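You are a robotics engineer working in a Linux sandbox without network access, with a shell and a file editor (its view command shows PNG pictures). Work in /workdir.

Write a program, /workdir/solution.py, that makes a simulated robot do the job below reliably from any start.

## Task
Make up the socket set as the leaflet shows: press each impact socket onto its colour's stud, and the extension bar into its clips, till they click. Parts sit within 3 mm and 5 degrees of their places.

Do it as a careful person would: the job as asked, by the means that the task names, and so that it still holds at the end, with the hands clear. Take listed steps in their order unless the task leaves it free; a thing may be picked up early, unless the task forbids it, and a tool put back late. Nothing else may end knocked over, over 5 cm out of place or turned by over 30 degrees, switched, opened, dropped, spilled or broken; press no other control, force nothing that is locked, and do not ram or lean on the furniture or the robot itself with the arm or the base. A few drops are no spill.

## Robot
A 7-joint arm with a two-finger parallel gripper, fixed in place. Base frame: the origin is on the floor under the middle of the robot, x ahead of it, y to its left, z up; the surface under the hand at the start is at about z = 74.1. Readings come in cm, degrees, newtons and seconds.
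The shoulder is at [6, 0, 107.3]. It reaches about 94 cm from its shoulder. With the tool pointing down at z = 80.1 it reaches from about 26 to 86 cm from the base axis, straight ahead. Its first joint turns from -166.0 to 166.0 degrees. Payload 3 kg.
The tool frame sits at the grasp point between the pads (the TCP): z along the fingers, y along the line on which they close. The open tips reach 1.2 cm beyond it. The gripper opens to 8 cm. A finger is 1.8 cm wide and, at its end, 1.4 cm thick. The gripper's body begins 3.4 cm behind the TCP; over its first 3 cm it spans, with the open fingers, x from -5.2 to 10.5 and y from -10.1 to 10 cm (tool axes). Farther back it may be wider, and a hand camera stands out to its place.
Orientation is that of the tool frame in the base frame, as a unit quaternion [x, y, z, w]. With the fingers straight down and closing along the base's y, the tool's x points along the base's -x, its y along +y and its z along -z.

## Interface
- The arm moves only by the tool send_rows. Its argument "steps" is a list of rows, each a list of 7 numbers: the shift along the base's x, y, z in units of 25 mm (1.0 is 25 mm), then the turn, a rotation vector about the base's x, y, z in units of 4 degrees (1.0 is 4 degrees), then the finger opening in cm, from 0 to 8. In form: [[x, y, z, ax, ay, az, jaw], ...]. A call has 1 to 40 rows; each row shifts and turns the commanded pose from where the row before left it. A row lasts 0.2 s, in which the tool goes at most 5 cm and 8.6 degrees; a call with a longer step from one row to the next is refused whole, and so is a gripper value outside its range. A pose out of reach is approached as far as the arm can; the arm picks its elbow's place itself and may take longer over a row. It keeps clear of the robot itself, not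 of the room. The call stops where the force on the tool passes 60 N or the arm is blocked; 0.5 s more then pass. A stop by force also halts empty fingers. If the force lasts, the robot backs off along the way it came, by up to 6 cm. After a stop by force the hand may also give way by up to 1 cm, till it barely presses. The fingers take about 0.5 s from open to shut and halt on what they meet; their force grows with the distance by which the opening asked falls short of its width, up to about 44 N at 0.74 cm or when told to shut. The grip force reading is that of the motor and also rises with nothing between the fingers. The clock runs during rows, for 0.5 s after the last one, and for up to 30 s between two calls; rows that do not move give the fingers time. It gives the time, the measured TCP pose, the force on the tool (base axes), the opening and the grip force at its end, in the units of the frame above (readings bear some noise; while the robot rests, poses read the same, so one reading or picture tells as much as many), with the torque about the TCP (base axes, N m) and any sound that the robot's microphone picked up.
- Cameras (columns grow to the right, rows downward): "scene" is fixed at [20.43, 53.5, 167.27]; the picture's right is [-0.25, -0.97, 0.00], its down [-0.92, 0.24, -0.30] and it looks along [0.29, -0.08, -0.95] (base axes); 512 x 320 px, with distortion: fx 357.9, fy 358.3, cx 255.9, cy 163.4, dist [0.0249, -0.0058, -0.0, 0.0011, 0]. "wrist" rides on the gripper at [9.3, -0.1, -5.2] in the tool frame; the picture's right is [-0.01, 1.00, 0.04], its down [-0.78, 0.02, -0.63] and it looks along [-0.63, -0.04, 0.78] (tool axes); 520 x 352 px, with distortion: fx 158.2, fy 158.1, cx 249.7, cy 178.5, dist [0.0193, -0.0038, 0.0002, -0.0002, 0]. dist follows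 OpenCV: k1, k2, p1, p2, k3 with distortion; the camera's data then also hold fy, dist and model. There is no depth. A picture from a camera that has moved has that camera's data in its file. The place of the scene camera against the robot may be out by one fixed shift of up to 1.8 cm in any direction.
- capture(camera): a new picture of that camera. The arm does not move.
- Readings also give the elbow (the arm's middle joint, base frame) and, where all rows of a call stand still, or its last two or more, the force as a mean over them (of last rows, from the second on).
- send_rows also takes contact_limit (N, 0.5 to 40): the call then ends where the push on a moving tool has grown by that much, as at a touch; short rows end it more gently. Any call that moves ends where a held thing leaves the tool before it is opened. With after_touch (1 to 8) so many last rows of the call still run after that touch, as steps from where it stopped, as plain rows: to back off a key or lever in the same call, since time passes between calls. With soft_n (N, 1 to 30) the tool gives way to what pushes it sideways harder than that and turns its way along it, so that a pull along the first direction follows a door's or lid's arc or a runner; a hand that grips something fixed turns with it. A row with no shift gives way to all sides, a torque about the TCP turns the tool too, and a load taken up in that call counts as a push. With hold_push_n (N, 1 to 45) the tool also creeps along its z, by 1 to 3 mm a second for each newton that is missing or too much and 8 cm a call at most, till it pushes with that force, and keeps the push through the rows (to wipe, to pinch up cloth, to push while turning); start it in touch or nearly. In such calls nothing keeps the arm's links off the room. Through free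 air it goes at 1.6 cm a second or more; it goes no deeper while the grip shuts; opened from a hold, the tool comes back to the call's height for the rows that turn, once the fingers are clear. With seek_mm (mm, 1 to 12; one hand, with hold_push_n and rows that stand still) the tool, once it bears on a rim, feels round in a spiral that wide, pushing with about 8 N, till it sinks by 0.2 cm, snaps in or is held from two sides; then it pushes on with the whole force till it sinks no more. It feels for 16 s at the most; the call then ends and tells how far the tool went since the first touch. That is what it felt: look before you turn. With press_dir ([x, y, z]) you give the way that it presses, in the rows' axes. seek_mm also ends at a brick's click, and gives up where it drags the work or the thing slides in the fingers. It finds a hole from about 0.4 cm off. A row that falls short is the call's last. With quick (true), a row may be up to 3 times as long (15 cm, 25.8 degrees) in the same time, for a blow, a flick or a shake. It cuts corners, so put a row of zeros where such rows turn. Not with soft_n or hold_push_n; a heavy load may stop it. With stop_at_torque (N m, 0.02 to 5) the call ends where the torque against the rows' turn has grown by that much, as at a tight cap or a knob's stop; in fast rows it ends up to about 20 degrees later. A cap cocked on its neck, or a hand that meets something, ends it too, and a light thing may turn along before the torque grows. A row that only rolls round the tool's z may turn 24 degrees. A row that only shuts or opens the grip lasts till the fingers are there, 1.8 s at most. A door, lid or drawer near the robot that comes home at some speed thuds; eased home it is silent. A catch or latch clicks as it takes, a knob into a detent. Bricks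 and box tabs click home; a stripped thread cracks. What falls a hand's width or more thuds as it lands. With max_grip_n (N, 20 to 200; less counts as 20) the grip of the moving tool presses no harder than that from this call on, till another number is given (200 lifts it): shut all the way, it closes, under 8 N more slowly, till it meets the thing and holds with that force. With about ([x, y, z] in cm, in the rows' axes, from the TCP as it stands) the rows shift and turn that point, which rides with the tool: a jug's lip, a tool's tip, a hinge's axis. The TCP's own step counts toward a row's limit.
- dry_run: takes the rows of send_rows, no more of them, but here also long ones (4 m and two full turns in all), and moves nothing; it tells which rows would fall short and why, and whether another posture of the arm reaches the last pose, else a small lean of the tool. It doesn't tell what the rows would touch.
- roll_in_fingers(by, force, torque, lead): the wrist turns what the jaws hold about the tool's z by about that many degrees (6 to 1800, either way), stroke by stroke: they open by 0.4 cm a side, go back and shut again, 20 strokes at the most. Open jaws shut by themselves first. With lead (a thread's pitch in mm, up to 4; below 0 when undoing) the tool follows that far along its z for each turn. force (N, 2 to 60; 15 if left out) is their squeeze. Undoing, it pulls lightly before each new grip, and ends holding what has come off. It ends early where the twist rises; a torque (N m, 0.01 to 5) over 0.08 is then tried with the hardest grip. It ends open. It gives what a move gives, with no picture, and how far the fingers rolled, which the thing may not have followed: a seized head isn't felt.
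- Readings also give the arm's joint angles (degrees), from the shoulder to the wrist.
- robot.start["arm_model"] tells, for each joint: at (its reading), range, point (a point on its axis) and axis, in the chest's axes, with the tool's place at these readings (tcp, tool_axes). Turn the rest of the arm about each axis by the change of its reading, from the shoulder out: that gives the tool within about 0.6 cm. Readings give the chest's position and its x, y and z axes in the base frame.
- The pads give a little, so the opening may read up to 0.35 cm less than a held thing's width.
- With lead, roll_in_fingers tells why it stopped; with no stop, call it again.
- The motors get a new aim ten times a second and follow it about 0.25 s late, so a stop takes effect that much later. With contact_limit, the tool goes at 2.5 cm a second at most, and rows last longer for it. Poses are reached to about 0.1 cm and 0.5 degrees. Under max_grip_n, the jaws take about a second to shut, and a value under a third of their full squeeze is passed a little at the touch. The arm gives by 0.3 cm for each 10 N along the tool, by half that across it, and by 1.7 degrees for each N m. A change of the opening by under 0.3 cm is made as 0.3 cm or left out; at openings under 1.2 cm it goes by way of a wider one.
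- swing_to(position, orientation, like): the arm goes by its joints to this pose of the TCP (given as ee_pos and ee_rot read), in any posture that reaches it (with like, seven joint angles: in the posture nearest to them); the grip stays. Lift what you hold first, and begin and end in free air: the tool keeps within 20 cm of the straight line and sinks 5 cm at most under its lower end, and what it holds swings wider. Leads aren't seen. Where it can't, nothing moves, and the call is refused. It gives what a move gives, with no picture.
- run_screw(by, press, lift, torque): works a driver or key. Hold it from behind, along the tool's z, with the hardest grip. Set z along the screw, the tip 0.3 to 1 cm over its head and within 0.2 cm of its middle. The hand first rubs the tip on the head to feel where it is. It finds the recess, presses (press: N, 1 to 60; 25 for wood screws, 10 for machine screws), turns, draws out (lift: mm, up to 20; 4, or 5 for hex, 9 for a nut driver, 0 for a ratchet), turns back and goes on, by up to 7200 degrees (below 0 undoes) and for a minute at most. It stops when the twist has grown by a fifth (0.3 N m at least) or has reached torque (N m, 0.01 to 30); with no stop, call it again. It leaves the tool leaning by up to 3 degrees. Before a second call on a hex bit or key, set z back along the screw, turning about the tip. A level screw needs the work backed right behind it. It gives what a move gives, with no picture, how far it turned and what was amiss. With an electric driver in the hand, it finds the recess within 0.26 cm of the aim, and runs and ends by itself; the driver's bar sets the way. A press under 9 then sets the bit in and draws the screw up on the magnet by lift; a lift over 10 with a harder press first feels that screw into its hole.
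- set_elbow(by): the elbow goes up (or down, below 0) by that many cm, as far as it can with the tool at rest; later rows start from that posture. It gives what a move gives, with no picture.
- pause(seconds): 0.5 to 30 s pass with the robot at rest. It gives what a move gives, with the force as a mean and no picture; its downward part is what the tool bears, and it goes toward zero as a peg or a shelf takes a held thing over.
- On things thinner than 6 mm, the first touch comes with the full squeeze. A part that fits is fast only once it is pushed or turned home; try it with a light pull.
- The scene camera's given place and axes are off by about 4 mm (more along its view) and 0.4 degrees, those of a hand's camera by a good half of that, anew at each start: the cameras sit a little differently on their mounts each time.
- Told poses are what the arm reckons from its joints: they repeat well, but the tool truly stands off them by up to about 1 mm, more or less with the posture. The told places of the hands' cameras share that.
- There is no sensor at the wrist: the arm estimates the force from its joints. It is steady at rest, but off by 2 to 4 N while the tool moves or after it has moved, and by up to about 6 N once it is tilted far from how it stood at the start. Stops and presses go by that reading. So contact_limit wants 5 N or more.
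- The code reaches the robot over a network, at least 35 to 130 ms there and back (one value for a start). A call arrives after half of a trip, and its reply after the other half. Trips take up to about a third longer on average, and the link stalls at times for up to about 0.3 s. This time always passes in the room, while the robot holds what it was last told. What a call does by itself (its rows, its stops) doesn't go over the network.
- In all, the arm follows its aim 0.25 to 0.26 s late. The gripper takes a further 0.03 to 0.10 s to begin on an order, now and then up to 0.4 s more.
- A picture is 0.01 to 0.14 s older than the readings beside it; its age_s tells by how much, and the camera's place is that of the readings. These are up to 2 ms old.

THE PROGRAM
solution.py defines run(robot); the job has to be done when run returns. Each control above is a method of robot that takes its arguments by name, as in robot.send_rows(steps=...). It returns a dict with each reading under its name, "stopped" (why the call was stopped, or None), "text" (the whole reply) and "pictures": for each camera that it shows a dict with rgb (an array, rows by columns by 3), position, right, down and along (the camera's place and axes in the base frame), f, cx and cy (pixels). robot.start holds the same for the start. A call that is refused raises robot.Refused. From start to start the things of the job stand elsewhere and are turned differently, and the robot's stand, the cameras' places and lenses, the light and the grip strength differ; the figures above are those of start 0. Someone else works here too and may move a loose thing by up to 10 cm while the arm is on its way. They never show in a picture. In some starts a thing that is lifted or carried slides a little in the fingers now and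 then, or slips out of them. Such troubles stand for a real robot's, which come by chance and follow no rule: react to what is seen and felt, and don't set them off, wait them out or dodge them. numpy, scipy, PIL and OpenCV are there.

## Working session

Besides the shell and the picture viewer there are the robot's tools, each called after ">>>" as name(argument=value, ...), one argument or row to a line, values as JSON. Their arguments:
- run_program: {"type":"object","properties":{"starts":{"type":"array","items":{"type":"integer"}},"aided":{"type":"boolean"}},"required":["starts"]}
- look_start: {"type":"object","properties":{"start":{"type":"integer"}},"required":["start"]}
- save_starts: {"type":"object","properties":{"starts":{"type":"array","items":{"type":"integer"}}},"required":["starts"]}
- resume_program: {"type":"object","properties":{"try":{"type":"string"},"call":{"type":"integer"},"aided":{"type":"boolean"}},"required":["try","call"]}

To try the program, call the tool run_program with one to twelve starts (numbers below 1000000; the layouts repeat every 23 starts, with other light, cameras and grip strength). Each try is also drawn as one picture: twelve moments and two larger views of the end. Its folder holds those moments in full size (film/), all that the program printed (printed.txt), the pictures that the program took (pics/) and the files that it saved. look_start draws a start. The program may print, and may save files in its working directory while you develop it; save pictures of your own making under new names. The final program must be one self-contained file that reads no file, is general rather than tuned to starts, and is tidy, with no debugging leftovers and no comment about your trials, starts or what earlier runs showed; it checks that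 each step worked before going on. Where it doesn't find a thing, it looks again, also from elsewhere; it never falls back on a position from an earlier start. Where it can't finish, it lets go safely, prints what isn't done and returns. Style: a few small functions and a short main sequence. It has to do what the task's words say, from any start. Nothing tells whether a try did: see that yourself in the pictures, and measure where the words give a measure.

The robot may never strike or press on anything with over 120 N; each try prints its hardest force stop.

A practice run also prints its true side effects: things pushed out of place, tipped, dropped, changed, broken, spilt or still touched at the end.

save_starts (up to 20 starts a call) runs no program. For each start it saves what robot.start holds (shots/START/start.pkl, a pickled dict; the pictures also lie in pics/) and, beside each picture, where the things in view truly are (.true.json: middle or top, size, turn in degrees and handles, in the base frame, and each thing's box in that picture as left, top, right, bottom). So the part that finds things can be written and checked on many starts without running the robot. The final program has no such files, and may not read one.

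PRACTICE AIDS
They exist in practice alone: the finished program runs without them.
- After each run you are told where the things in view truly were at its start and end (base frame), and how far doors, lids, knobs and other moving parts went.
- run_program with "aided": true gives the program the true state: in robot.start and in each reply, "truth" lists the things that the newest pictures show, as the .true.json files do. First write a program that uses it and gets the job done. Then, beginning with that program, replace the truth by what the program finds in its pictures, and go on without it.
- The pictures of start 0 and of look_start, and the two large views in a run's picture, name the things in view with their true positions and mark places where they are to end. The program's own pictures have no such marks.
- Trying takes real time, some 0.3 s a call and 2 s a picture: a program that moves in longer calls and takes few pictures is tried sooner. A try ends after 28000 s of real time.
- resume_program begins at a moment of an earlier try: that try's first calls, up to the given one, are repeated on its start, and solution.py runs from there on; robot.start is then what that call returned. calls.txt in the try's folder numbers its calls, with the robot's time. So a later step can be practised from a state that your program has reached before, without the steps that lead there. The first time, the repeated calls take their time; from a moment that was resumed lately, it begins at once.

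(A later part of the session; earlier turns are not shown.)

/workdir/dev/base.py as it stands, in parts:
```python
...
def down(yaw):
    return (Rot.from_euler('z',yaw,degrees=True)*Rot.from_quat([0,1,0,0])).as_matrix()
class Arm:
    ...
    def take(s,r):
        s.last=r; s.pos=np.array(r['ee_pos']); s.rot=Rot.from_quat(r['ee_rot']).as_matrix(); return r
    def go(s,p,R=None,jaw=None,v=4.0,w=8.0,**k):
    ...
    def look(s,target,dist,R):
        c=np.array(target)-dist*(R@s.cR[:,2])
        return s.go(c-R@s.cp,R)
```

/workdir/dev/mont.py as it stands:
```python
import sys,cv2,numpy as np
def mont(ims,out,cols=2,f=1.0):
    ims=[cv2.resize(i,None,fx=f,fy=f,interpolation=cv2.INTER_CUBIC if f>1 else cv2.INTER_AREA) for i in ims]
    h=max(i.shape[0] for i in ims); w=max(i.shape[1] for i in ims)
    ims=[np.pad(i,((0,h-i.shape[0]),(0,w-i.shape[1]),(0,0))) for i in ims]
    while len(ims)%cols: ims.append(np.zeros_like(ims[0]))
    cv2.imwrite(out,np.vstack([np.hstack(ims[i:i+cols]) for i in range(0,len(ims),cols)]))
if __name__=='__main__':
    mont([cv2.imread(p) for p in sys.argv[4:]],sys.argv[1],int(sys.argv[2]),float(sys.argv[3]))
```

View /workdir/v/a.png

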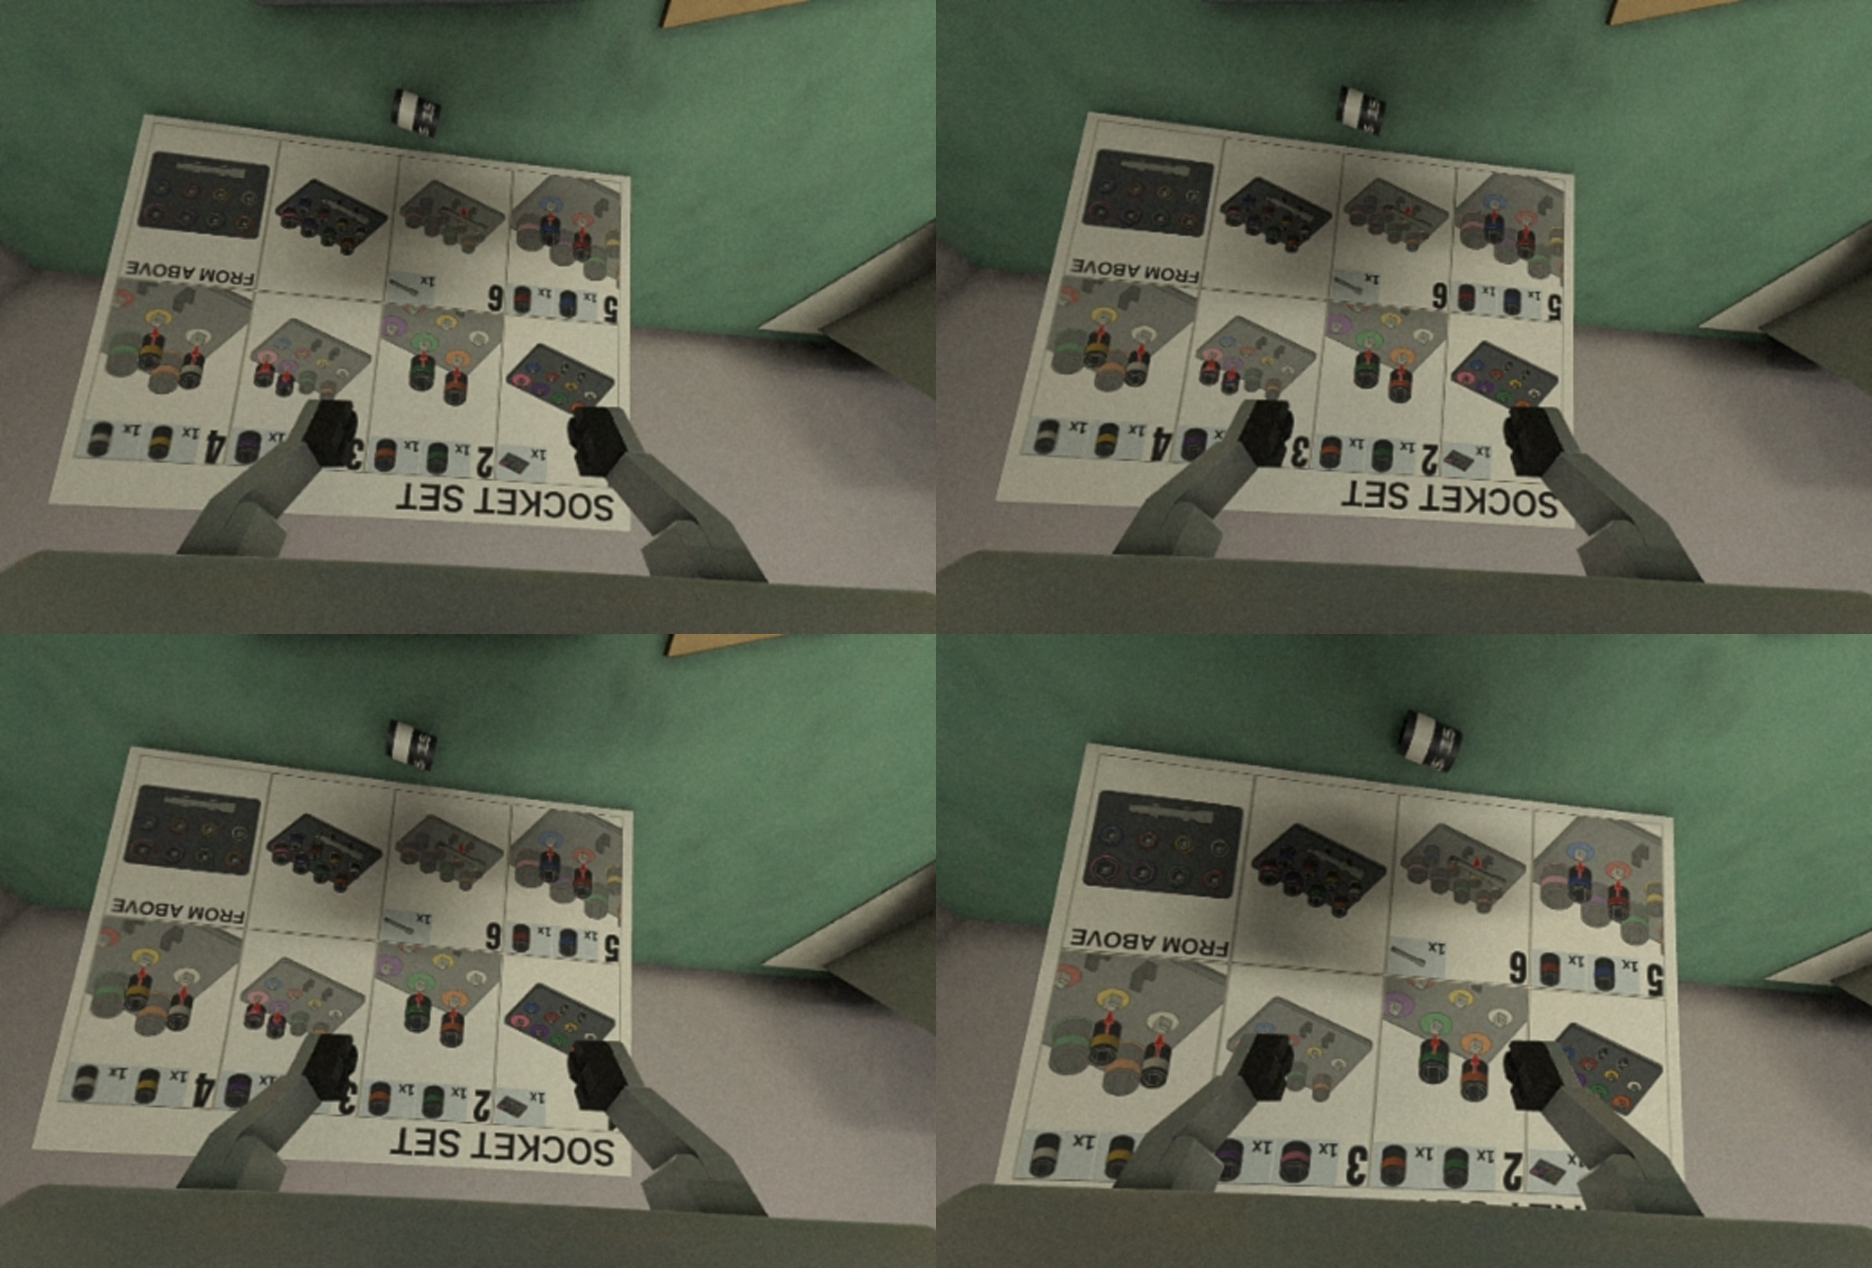

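View /workdir/v/b.png

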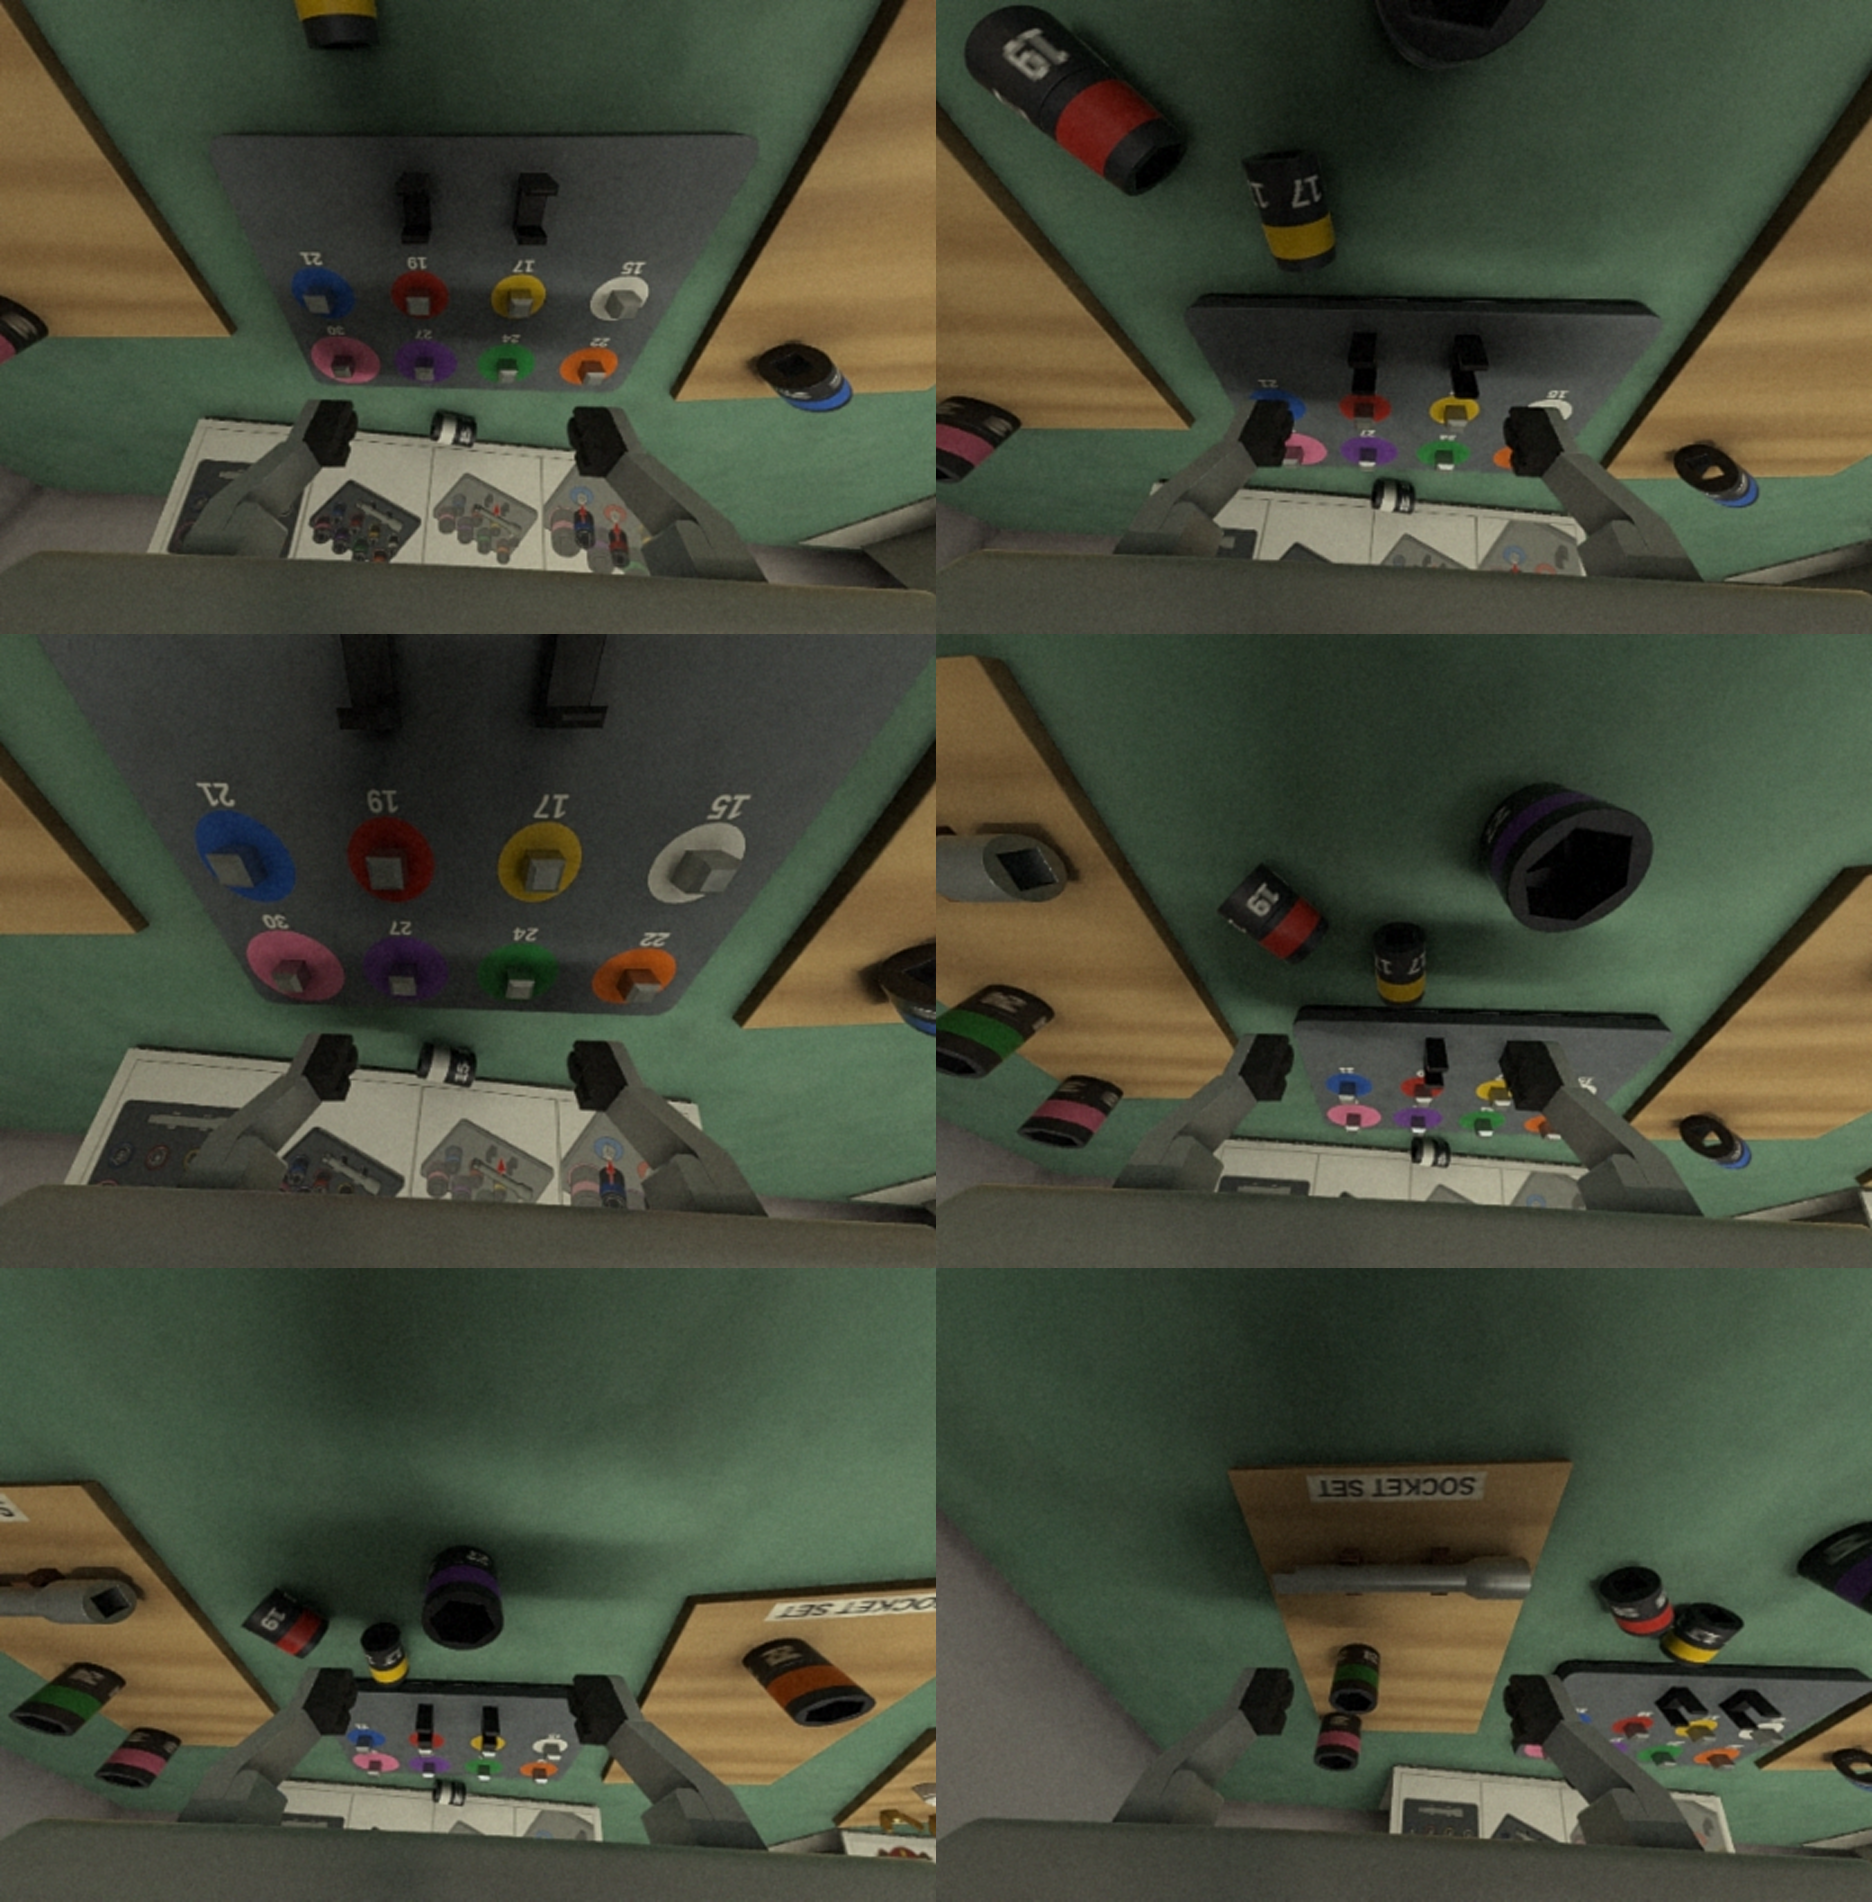

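```bash
cd /workdir
cat dev/base.py > solution.py; cat >> solution.py <<'EOF'
def run(robot):
    a=Arm(robot); T={t['name']:t for t in robot.start['truth']}; D=[]
    def snap(tag):
        r=robot.capture(camera='wrist'); D.append((tag,r['pictures']['wrist'],a.pos,a.rot,r['truth'],a.last['joint angles']))
        T.update({t['name']:t for t in r['truth']})
    def tl(yaw,t):
        R=down(yaw); return Rot.from_rotvec(R[:,1]*np.radians(t)).as_matrix()@R
    def cam_at(c,R): a.go(np.array(c)-R@a.cp,R)
    h=np.array(T['socket holder']['centre'])
    a.go(h+[0,0,20],down(0))
    for yaw,t,d in ((0,30,16),(60,30,16),(120,20,16),(60,0,16),(0,0,16),(-60,20,16),(-100,10,16)):
        a.look(h,d,tl(yaw,t)); snap('holder')
    for dx,dy in ((-5,3),(5,3),(0,-5),(-7,-5)):
        cam_at(h+[dx,dy,9.5],tl(0,0)); snap('holder_close')
    for n in ('thirty','fifteen','twenty-two','twenty-one'):
        c=np.array(T[n+'-millimetre impact socket']['centre'])
        a.go([a.pos[0],a.pos[1],90]); cam_at(c+[0,0,20],tl(0,0)); snap(n)
        cam_at(c+[0,0,14],tl(0,10)); snap(n)
        cam_at(c+[0,0,10],tl(0,0)); snap(n)
        for yaw in (-60,0,60,120):
            a.go(c+[0,0,4.5],down(yaw)); snap(n+'_side')
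    c=np.array(T['long extension bar']['centre'])
    a.go([a.pos[0],a.pos[1],90]); cam_at(c+[0,0,20],tl(-10,0))
    cam_at(c+[0,0,11],tl(-10,10)); snap('bar')
    for yaw in (-100,-10,80):
        a.go(c+[0,0,4]+down(yaw)[:,0]*(5 if yaw!=-10 else 0),down(yaw)); snap('bar')
    a.go([55,20,95],down(0))
    l=T['leaflet']; print(l)
    y=l['yaw']+90; f=np.array([np.cos(np.radians(y)),np.sin(np.radians(y)),0]); s=np.array([f[1],-f[0],0])
    c=np.array(l['centre']); c[2]=l['foot_top_z'][0]
    a.go(c-f*13+s*15+[0,0,16],tl(y,-40)); snap('leaf')
    a.go(c-f*11+s*15+[0,0,15],tl(y,-30)); snap('leaf')
    pickle.dump(D,open('data.pkl','wb'))
EOF
```

```text
(no output)
```

>>> run_program(
  starts=[28],
  aided=true,
)

```text
start 28: the program ran to its end; ended at 114 s after 98 calls; force stops 0; side effects: none; picture: runs/005_start28/film.png
truly, at the start (base frame, cm): socket holder middle [54.0, 16.5, 75.6], turned -4.0 degrees; fifteen-millimetre impact socket middle [47.4, -3.3, 75.0], turned 20.0 degrees; seventeen-millimetre impact socket middle [81.3, 25.8, 75.0], turned 7.0 degrees; nineteen-millimetre impact socket middle [77.0, 0.4, 76.1], turned -175.0 degrees; twenty-one-millimetre impact socket middle [65.7, 44.9, 76.2], turned -65.0 degrees; twenty-two-millimetre impact socket middle [66.8, 51.9, 75.7], turned -93.0 degrees; twenty-four-millimetre impact socket middle [93.8, -11.3, 75.8], turned -1.0 degrees; twenty-seven-millimetre impact socket middle [79.6, 50.5, 76.3], turned -67.0 degrees; thirty-millimetre impact socket middle [61.8, -24.6, 75.8], turned -132.0 degrees; long extension bar middle [59.9, -4.4, 76.3], turned -100.0 degrees; socket set parts board middle [68.7, -6.0, 74.9], turned -100.0 degrees
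truly, at the end (base frame, cm): socket holder middle [54.0, 16.5, 75.6], turned -4.0 degrees; fifteen-millimetre impact socket middle [47.4, -3.3, 75.0], turned 20.0 degrees; seventeen-millimetre impact socket middle [81.3, 25.8, 75.0], turned 7.0 degrees; twenty-one-millimetre impact socket middle [65.7, 44.9, 76.2], turned -65.0 degrees; twenty-two-millimetre impact socket middle [73.1, 53.2, 75.7], turned -93.0 degrees; twenty-four-millimetre impact socket middle [93.8, -11.3, 75.8], turned -1.0 degrees; twenty-seven-millimetre impact socket middle [79.6, 50.5, 76.3], turned -67.0 degrees; long extension bar middle [59.9, -4.4, 76.3], turned -100.0 degrees; leaflet middle [96.7, 18.1, 85.9], turned -88.0 degrees; socket set parts board middle [68.7, -6.0, 74.9], turned -100.0 degrees; socket set parts board middle [69.0, 38.9, 74.1], turned -88.0 degrees
{'name': 'leaflet', 'centre': [96.7, 18.1, 85.9], 'size': [39.0, 17.9, 24.6], 'yaw': -88.0, 'tilt': 0, 'foot_top_z': [73.6, 98.3]}
```

```bash
cd /workdir; ls runs/005_start28; cat > dev/cam.py <<'EOF'
import numpy as np, cv2, pickle, sys
sys.path.insert(0,'/workdir/dev')
from mont import mont
def proj(p,X):
    R=np.array([p['right'],p['down'],p['along']]); q=(np.asarray(X,float)-p['position'])@R.T
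    z=np.maximum(q[...,2],1e-3); x=q[...,0]/z; y=q[...,1]/z; k1,k2,p1,p2,_=p['dist']; r=np.minimum(x*x+y*y,7)
    g=1+k1*r+k2*r*r
    return np.stack([p['f']*(x*g+2*p1*x*y+p2*(r+2*x*x))+p['cx'],p['fy']*(y*g+p1*(r+2*y*y)+2*p2*x*y)+p['cy']],-1)
def rect(p,c,ex,ey,w,h,res,gam=1):
    u,v=np.meshgrid(np.arange(-w/2,w/2,res)+res/2,np.arange(h/2,-h/2,-res)-res/2)
    uv=proj(p,np.array(c)+u[...,None]*np.array(ex)+v[...,None]*np.array(ey)).astype(np.float32)
    im=cv2.remap(p['rgb'][...,::-1].copy(),uv[...,0],uv[...,1],cv2.INTER_CUBIC)
    return (255*(im/255.)**gam).astype(np.uint8)
def facing(p,c,w,res,gam=1):
    d=np.array(c)-p['position']; d/=np.linalg.norm(d)
    up=np.array([0,0,1.]) if d[2]>-0.95 else np.array([0,1.,0])
    ex=np.cross(d,up); ex/=np.linalg.norm(ex); ey=np.cross(ex,d)
    return rect(p,c,ex,ey,w,w,res,gam)
EOF
python3 -c "
import sys; sys.path.insert(0,'dev')
from cam import *
D=pickle.load(open('runs/005_start28/data.pkl','rb'))
ims=[]
for tag,p,pos,rot,tr,j in D:
    n=tag.replace('_side','')+'-millimetre impact socket'
    t=[t for t in tr if t['name']==n]
    if t: ims.append(facing(p,t[0]['centre'],6.4,0.025,0.5))
mont(ims,'v/a.png',7)
"
```

```text
calls.txt
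data.pkl
film
film.png
pics
printed.txt
solution.py
```

View /workdir/v/a.png

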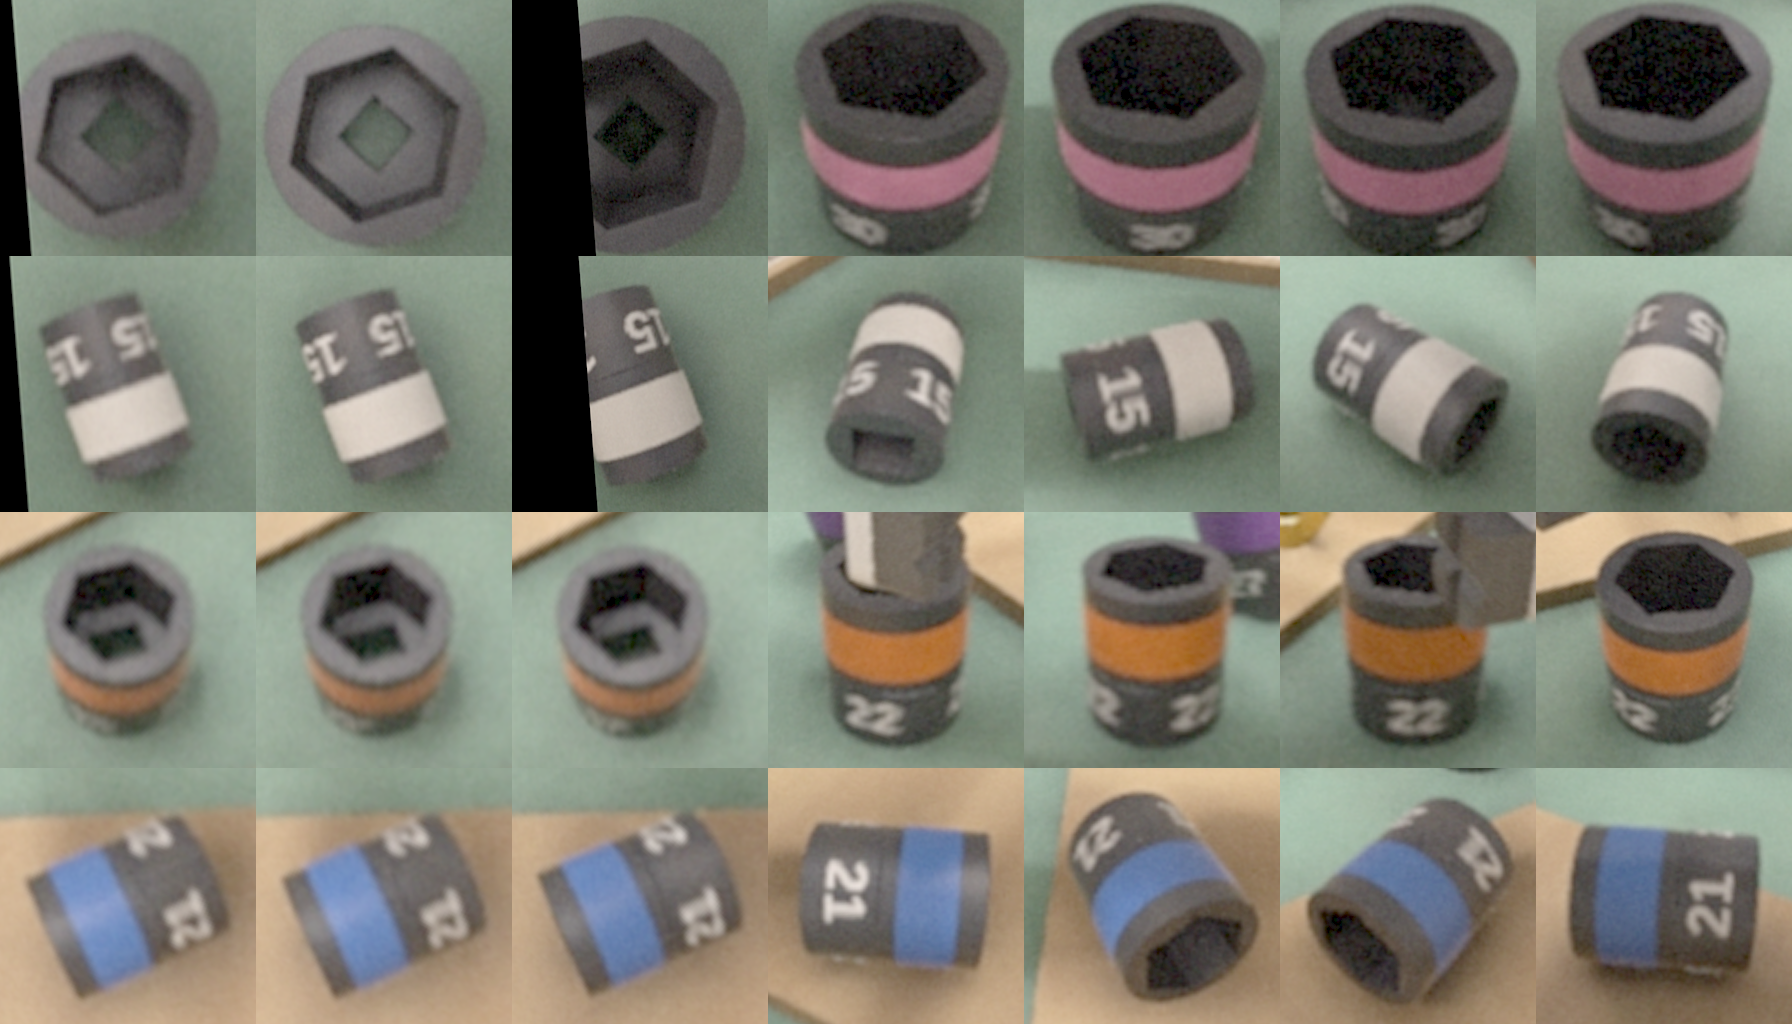

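```bash
cd /workdir; python3 -c "
import sys; sys.path.insert(0,'dev')
from cam import *
D=pickle.load(open('runs/005_start28/data.pkl','rb'))
ims=[]
y=np.radians(-4); ex=[np.cos(y),np.sin(y),0]; ey=[-np.sin(y),np.cos(y),0]
for tag,p,pos,rot,tr,j in D[:1]:
    ims.append(rect(p,[54,16.5,73.6+1.3],ex,ey,28,20,0.03,0.6))
g=lambda p:cv2.resize((255*(p['rgb'][...,::-1]/255.)**0.55).astype(np.uint8),None,fx=1.8,fy=1.8,interpolation=cv2.INTER_CUBIC)
ims.append(g(D[10][1]))
b=[d for d in D if d[0]=='bar']
ims+= [g(b[0][1]),g(b[1][1])]
ims+=[g(d[1])[::-1,::-1] for d in D if d[0]=='leaf']
mont(ims,'v/a.png',2)
"
```

```text
(no output)
```

View /workdir/v/a.png

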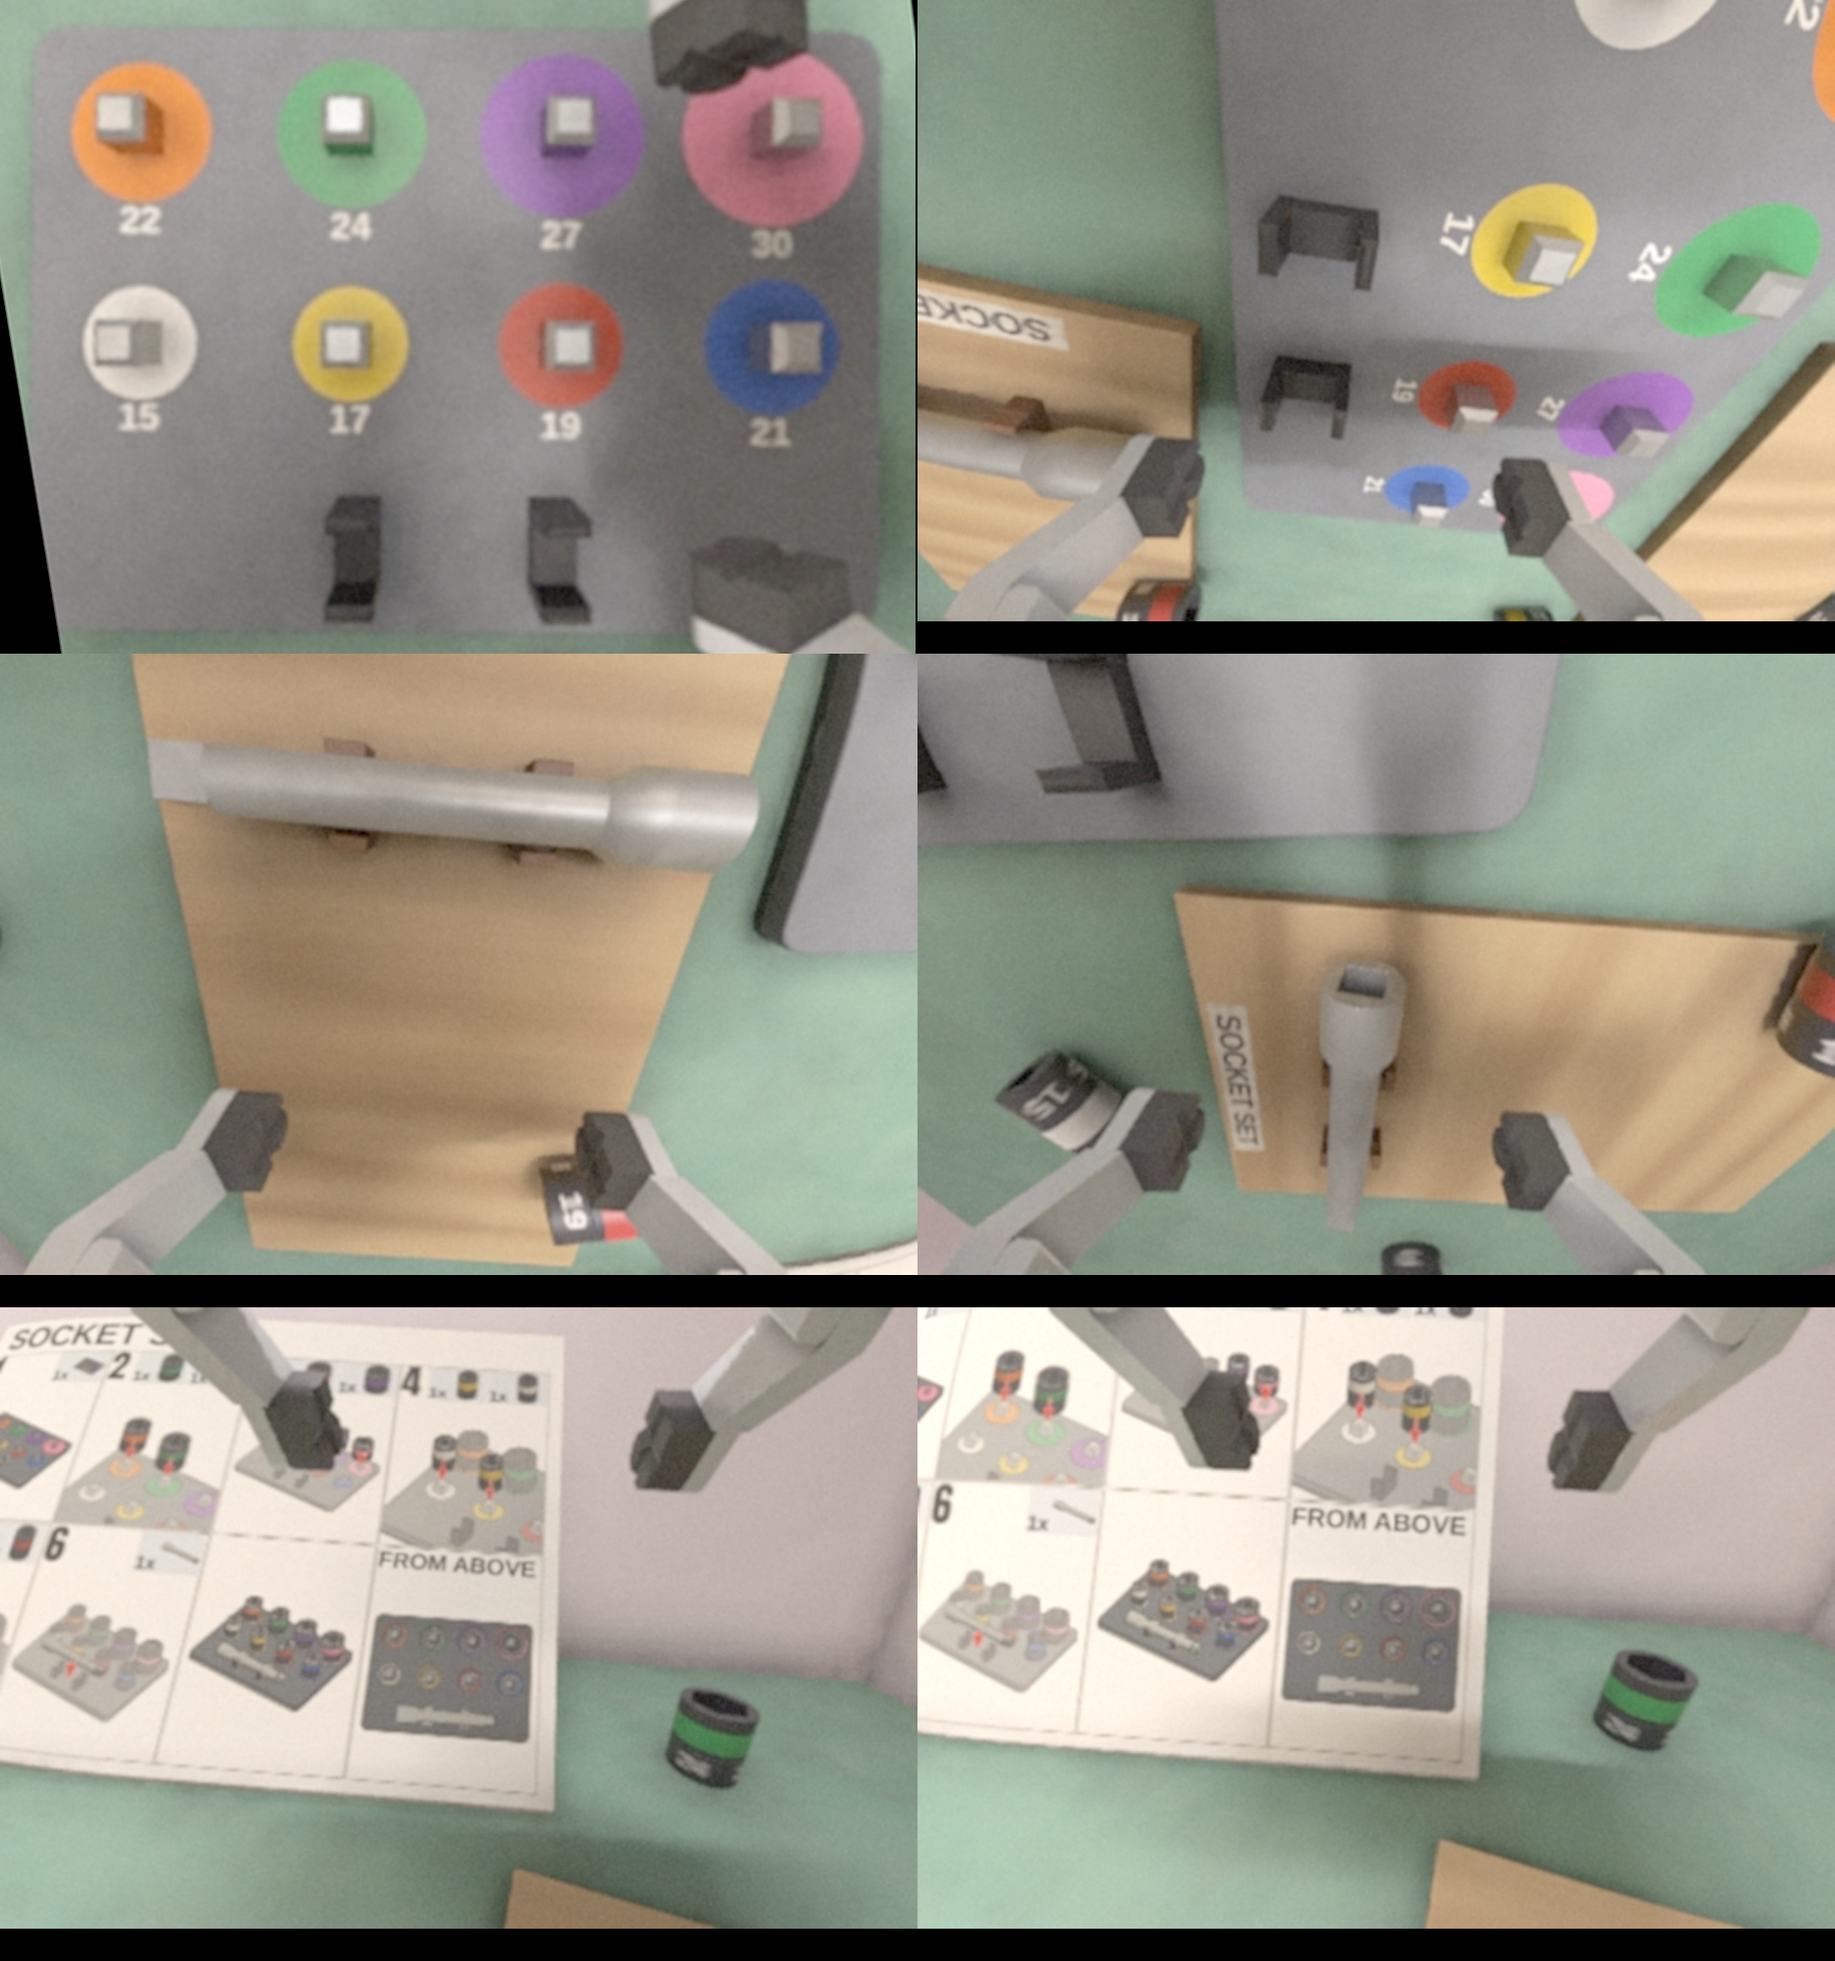

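```bash
cd /workdir
cat dev/base.py > solution.py; cat >> solution.py <<'EOF'
def run(robot):
    a=Arm(robot); Z=74.2
    def tl(yaw,t,ax=1):
        R=down(yaw); return Rot.from_rotvec(R[:,ax]*np.radians(t)).as_matrix()@R
    def touch(R,p,jaw,name):
        a.go([p[0],p[1],max(a.pos[2],Z+10)],jaw=jaw)
        a.go([p[0],p[1],Z+10],R)
        r=a.go([p[0],p[1],Z+0.3],R,v=0.15,contact_limit=6) if False else robot.send_rows(steps=[[0,0,-0.1,0,0,0,jaw]]*40,contact_limit=6)
        a.take(r)
        f=np.array(r['ft_force']); t=np.array(r['torque'])
        print(name,'h %.2f'%(a.pos[2]-Z),f,t,np.round(r['joint angles']).astype(int))
    a.go([42,0,95],down(90))
    for t in (0,30,40,45,50,55,60,70,-40,-45,-50,-55,-60,-65,-70,-80):
        touch(tl(90,t),[40,0],4,'y%d'%t)
    a.go([40,0,90]); a.go([40,0,90],down(90)); a.go([40,0,90],down(0))
    for t,j in ((15,4),(25,4),(35,4),(45,4),(-15,4),(-25,4),(-35,4),(-45,4)):
        touch(tl(0,t,0),[40,0],j,'x%d'%t)
    print(a.last['text'][-330:], a.last['stopped'])
    a.go([40,0,90])
EOF
```

```text
(no output)
```

>>> run_program(
  starts=[9],
  aided=true,
)

```text
start 9: the program ran to its end; ended at 211 s after 77 calls; force stops 2, the hardest at 90 N; side effects: none; picture: runs/006_start9/film.png
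truly, at the start (base frame, cm): socket holder middle [68.0, -9.9, 76.0], turned -94.0 degrees; fifteen-millimetre impact socket middle [75.7, -28.9, 76.4], turned -160.0 degrees; seventeen-millimetre impact socket middle [54.6, 8.3, 76.4], turned 24.0 degrees; nineteen-millimetre impact socket middle [60.4, -39.7, 76.5], turned -74.0 degrees; twenty-one-millimetre impact socket middle [59.5, 15.0, 76.7], turned -179.0 degrees; twenty-two-millimetre impact socket middle [70.8, 26.9, 76.1], turned -146.0 degrees; twenty-four-millimetre impact socket middle [82.8, -35.7, 76.2], turned -155.0 degrees; twenty-seven-millimetre impact socket middle [65.1, 16.2, 77.1], turned -67.0 degrees; thirty-millimetre impact socket middle [60.8, -47.9, 76.2], turned 1.0 degrees; long extension bar middle [54.8, -32.5, 76.7], turned -96.0 degrees; pump crank middle [57.5, 37.8, 78.1], turned -68.0 degrees; priming stopper middle [64.5, 40.3, 76.3], turned -68.0 degrees
truly, at the end (base frame, cm): socket holder middle [68.0, -9.9, 76.0], turned -94.0 degrees; fifteen-millimetre impact socket middle [75.7, -28.9, 76.4], turned -160.0 degrees; seventeen-millimetre impact socket middle [54.6, 8.3, 76.4], turned 24.0 degrees; nineteen-millimetre impact socket middle [60.4, -39.7, 76.5], turned -74.0 degrees; twenty-one-millimetre impact socket middle [59.5, 15.0, 76.7], turned -179.0 degrees; twenty-two-millimetre impact socket middle [70.8, 26.9, 76.1], turned -146.0 degrees; twenty-four-millimetre impact socket middle [82.8, -35.7, 76.2], turned -155.0 degrees; twenty-seven-millimetre impact socket middle [65.1, 16.2, 77.1], turned -67.0 degrees; thirty-millimetre impact socket middle [60.8, -47.9, 76.2], turned 1.0 degrees; long extension bar middle [54.8, -32.5, 76.7], turned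 -96.0 degrees; socket set parts board middle [66.2, 14.3, 74.6], turned -98.0 degrees; pump crank middle [57.5, 37.8, 78.1], turned -68.0 degrees; socket set parts board middle [63.3, -33.3, 75.3], turned -96.0 degrees
y0 h 1.19 [ 0.3 -0.2  1.2] [0.09 0.08 0.22] [  24   20  -11  158   58    4 -134]
y30 h 1.47 [0.3 0.4 1.1] [0.06 0.26 0.08] [ 46  23 -36 155 -54  20 -26]
y40 h 1.48 [0.3 0.9 1.7] [0.09 0.01 0.08] [ 48  25 -34 152 -55  31 -21]
y45 h 1.46 [0.5 0.9 2.6] [ 0.2   0.21 -0.01] [ 50  27 -32 151 -55  36 -18]
y50 h 1.43 [ 1.3 -0.2  2. ] [0.23 0.1  0.08] [ 51  29 -30 149 -54  41 -17]
y55 h 1.63 [ 1.5 -0.4  2.4] [ 0.33  0.13 -0.11] [ 52  30 -29 147 -53  46 -16]
y60 h 2.20 [ 1.4 -0.3  5. ] [ 0.37  0.21 -0.11] [ 53  32 -28 146 -51  51 -16]
y70 h 3.35 [1.6 0.9 2.9] [ 0.09  0.16 -0.15] [ 56  36 -26 142 -49  62 -14]
y-40 h 2.32 [-2.3 -2.9  2.7] [-0.07  0.   -0.03] [ 102  -37 -125  157   19   20 -134]
y-45 h 3.27 [-1.3 -3.2  0.2] [ 0.14  0.03 -0.04] [  97  -38 -123  156   20   25 -136]
y-50 h 4.06 [-1.  -1.9 -0.4] [ 0.    0.13 -0.11] [  94  -40 -122  155   20   29 -137]
y-55 h 5.01 [-2.2 -3.5  1.3] [ 0.16 -0.06 -0.12] [  91  -42 -122  153   20   35 -138]
y-60 h 5.95 [-1.5 -3.8 -0.6] [ 0.29 -0.06 -0.07] [  88  -45 -121  152   19   39 -139]
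y-65 h 6.91 [-2.8 -3.2  0.6] [ 0.06 -0.18 -0.27] [  86  -47 -121  150   19   44 -138]
y-70 h 7.82 [-2.8 -5.8  1.5] [ 0.02  0.19 -0.3 ] [  84  -50 -121  149   19   48 -139]
y-80 h 9.51 [-2.4 -3.9  1.1] [-0.12  0.13 -0.33] [  82  -54 -122  146   20   57 -140]
x15 h 2.03 [ 1.2 -1.1  0.6] [0.24 0.1  0.13] [  0  16  -4 156 -66  15  61]
x25 h 2.51 [0.2 0.6 3.2] [0.03 0.11 0.1 ] [  0  16   2 155 -70  27  70]
x35 h 2.93 [ 0.7 -0.3  2.9] [ 0.1   0.18 -0.03] [  3  17   6 153 -69  40  74]
x45 h 4.02 [ 1.8 -0.5  1.8] [ 0.22  0.14 -0.1 ] [  6  18   9 151 -67  51  76]
x-15 h 2.03 [-1.1 -0.6  1.8] [0.09 0.1  0.1 ] [  9  17  -5 156  69  17 -64]
x-25 h 2.52 [-1.3 -2.4  1.9] [ 0.23 -0.06  0.12] [  9  16 -11 154  71  30 -70]
x-35 h 2.94 [-2.8 -2.1  1.6] [ 0.08 -0.23 -0.03] [  6  17 -14 153  71  41 -75]
x-45 h 4.02 [-1.9 -1.9  3.2] [-0.11 -0.1  -0.14] [  2  18 -16 151  69  52 -77]
urn about the tool's z of: [190.0, -130.0]
chest position: [-0.01, -0.02, 107.3]
chest axes: [[1.0, 0.0, 0.0], [0.0, 1.0, 0.0], [0.0, 0.0, 1.0]]
stops so far: 2, the hardest at 90 N
stopped in row 26: the force on the tool passed its limit at 90 N (the readings are from after the stop); the commanded pose is now the measured one stopped in row 26: the force on the tool passed its limit at 90 N (the readings are from after the stop); the commanded pose is now the measured one
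```

```bash
cd /workdir
ls runs/006_start9/film; python3 -c "
import cv2; i=cv2.imread('runs/006_start9/film.png'); print(i.shape)"
```

```text
00_0s.png
01_13s.png
02_34s.png
03_63s.png
04_80s.png
05_100s.png
06_114s.png
07_127s.png
08_141s.png
09_166s.png
10_186s.png
11_211s.png
(1000, 1280, 3)
```

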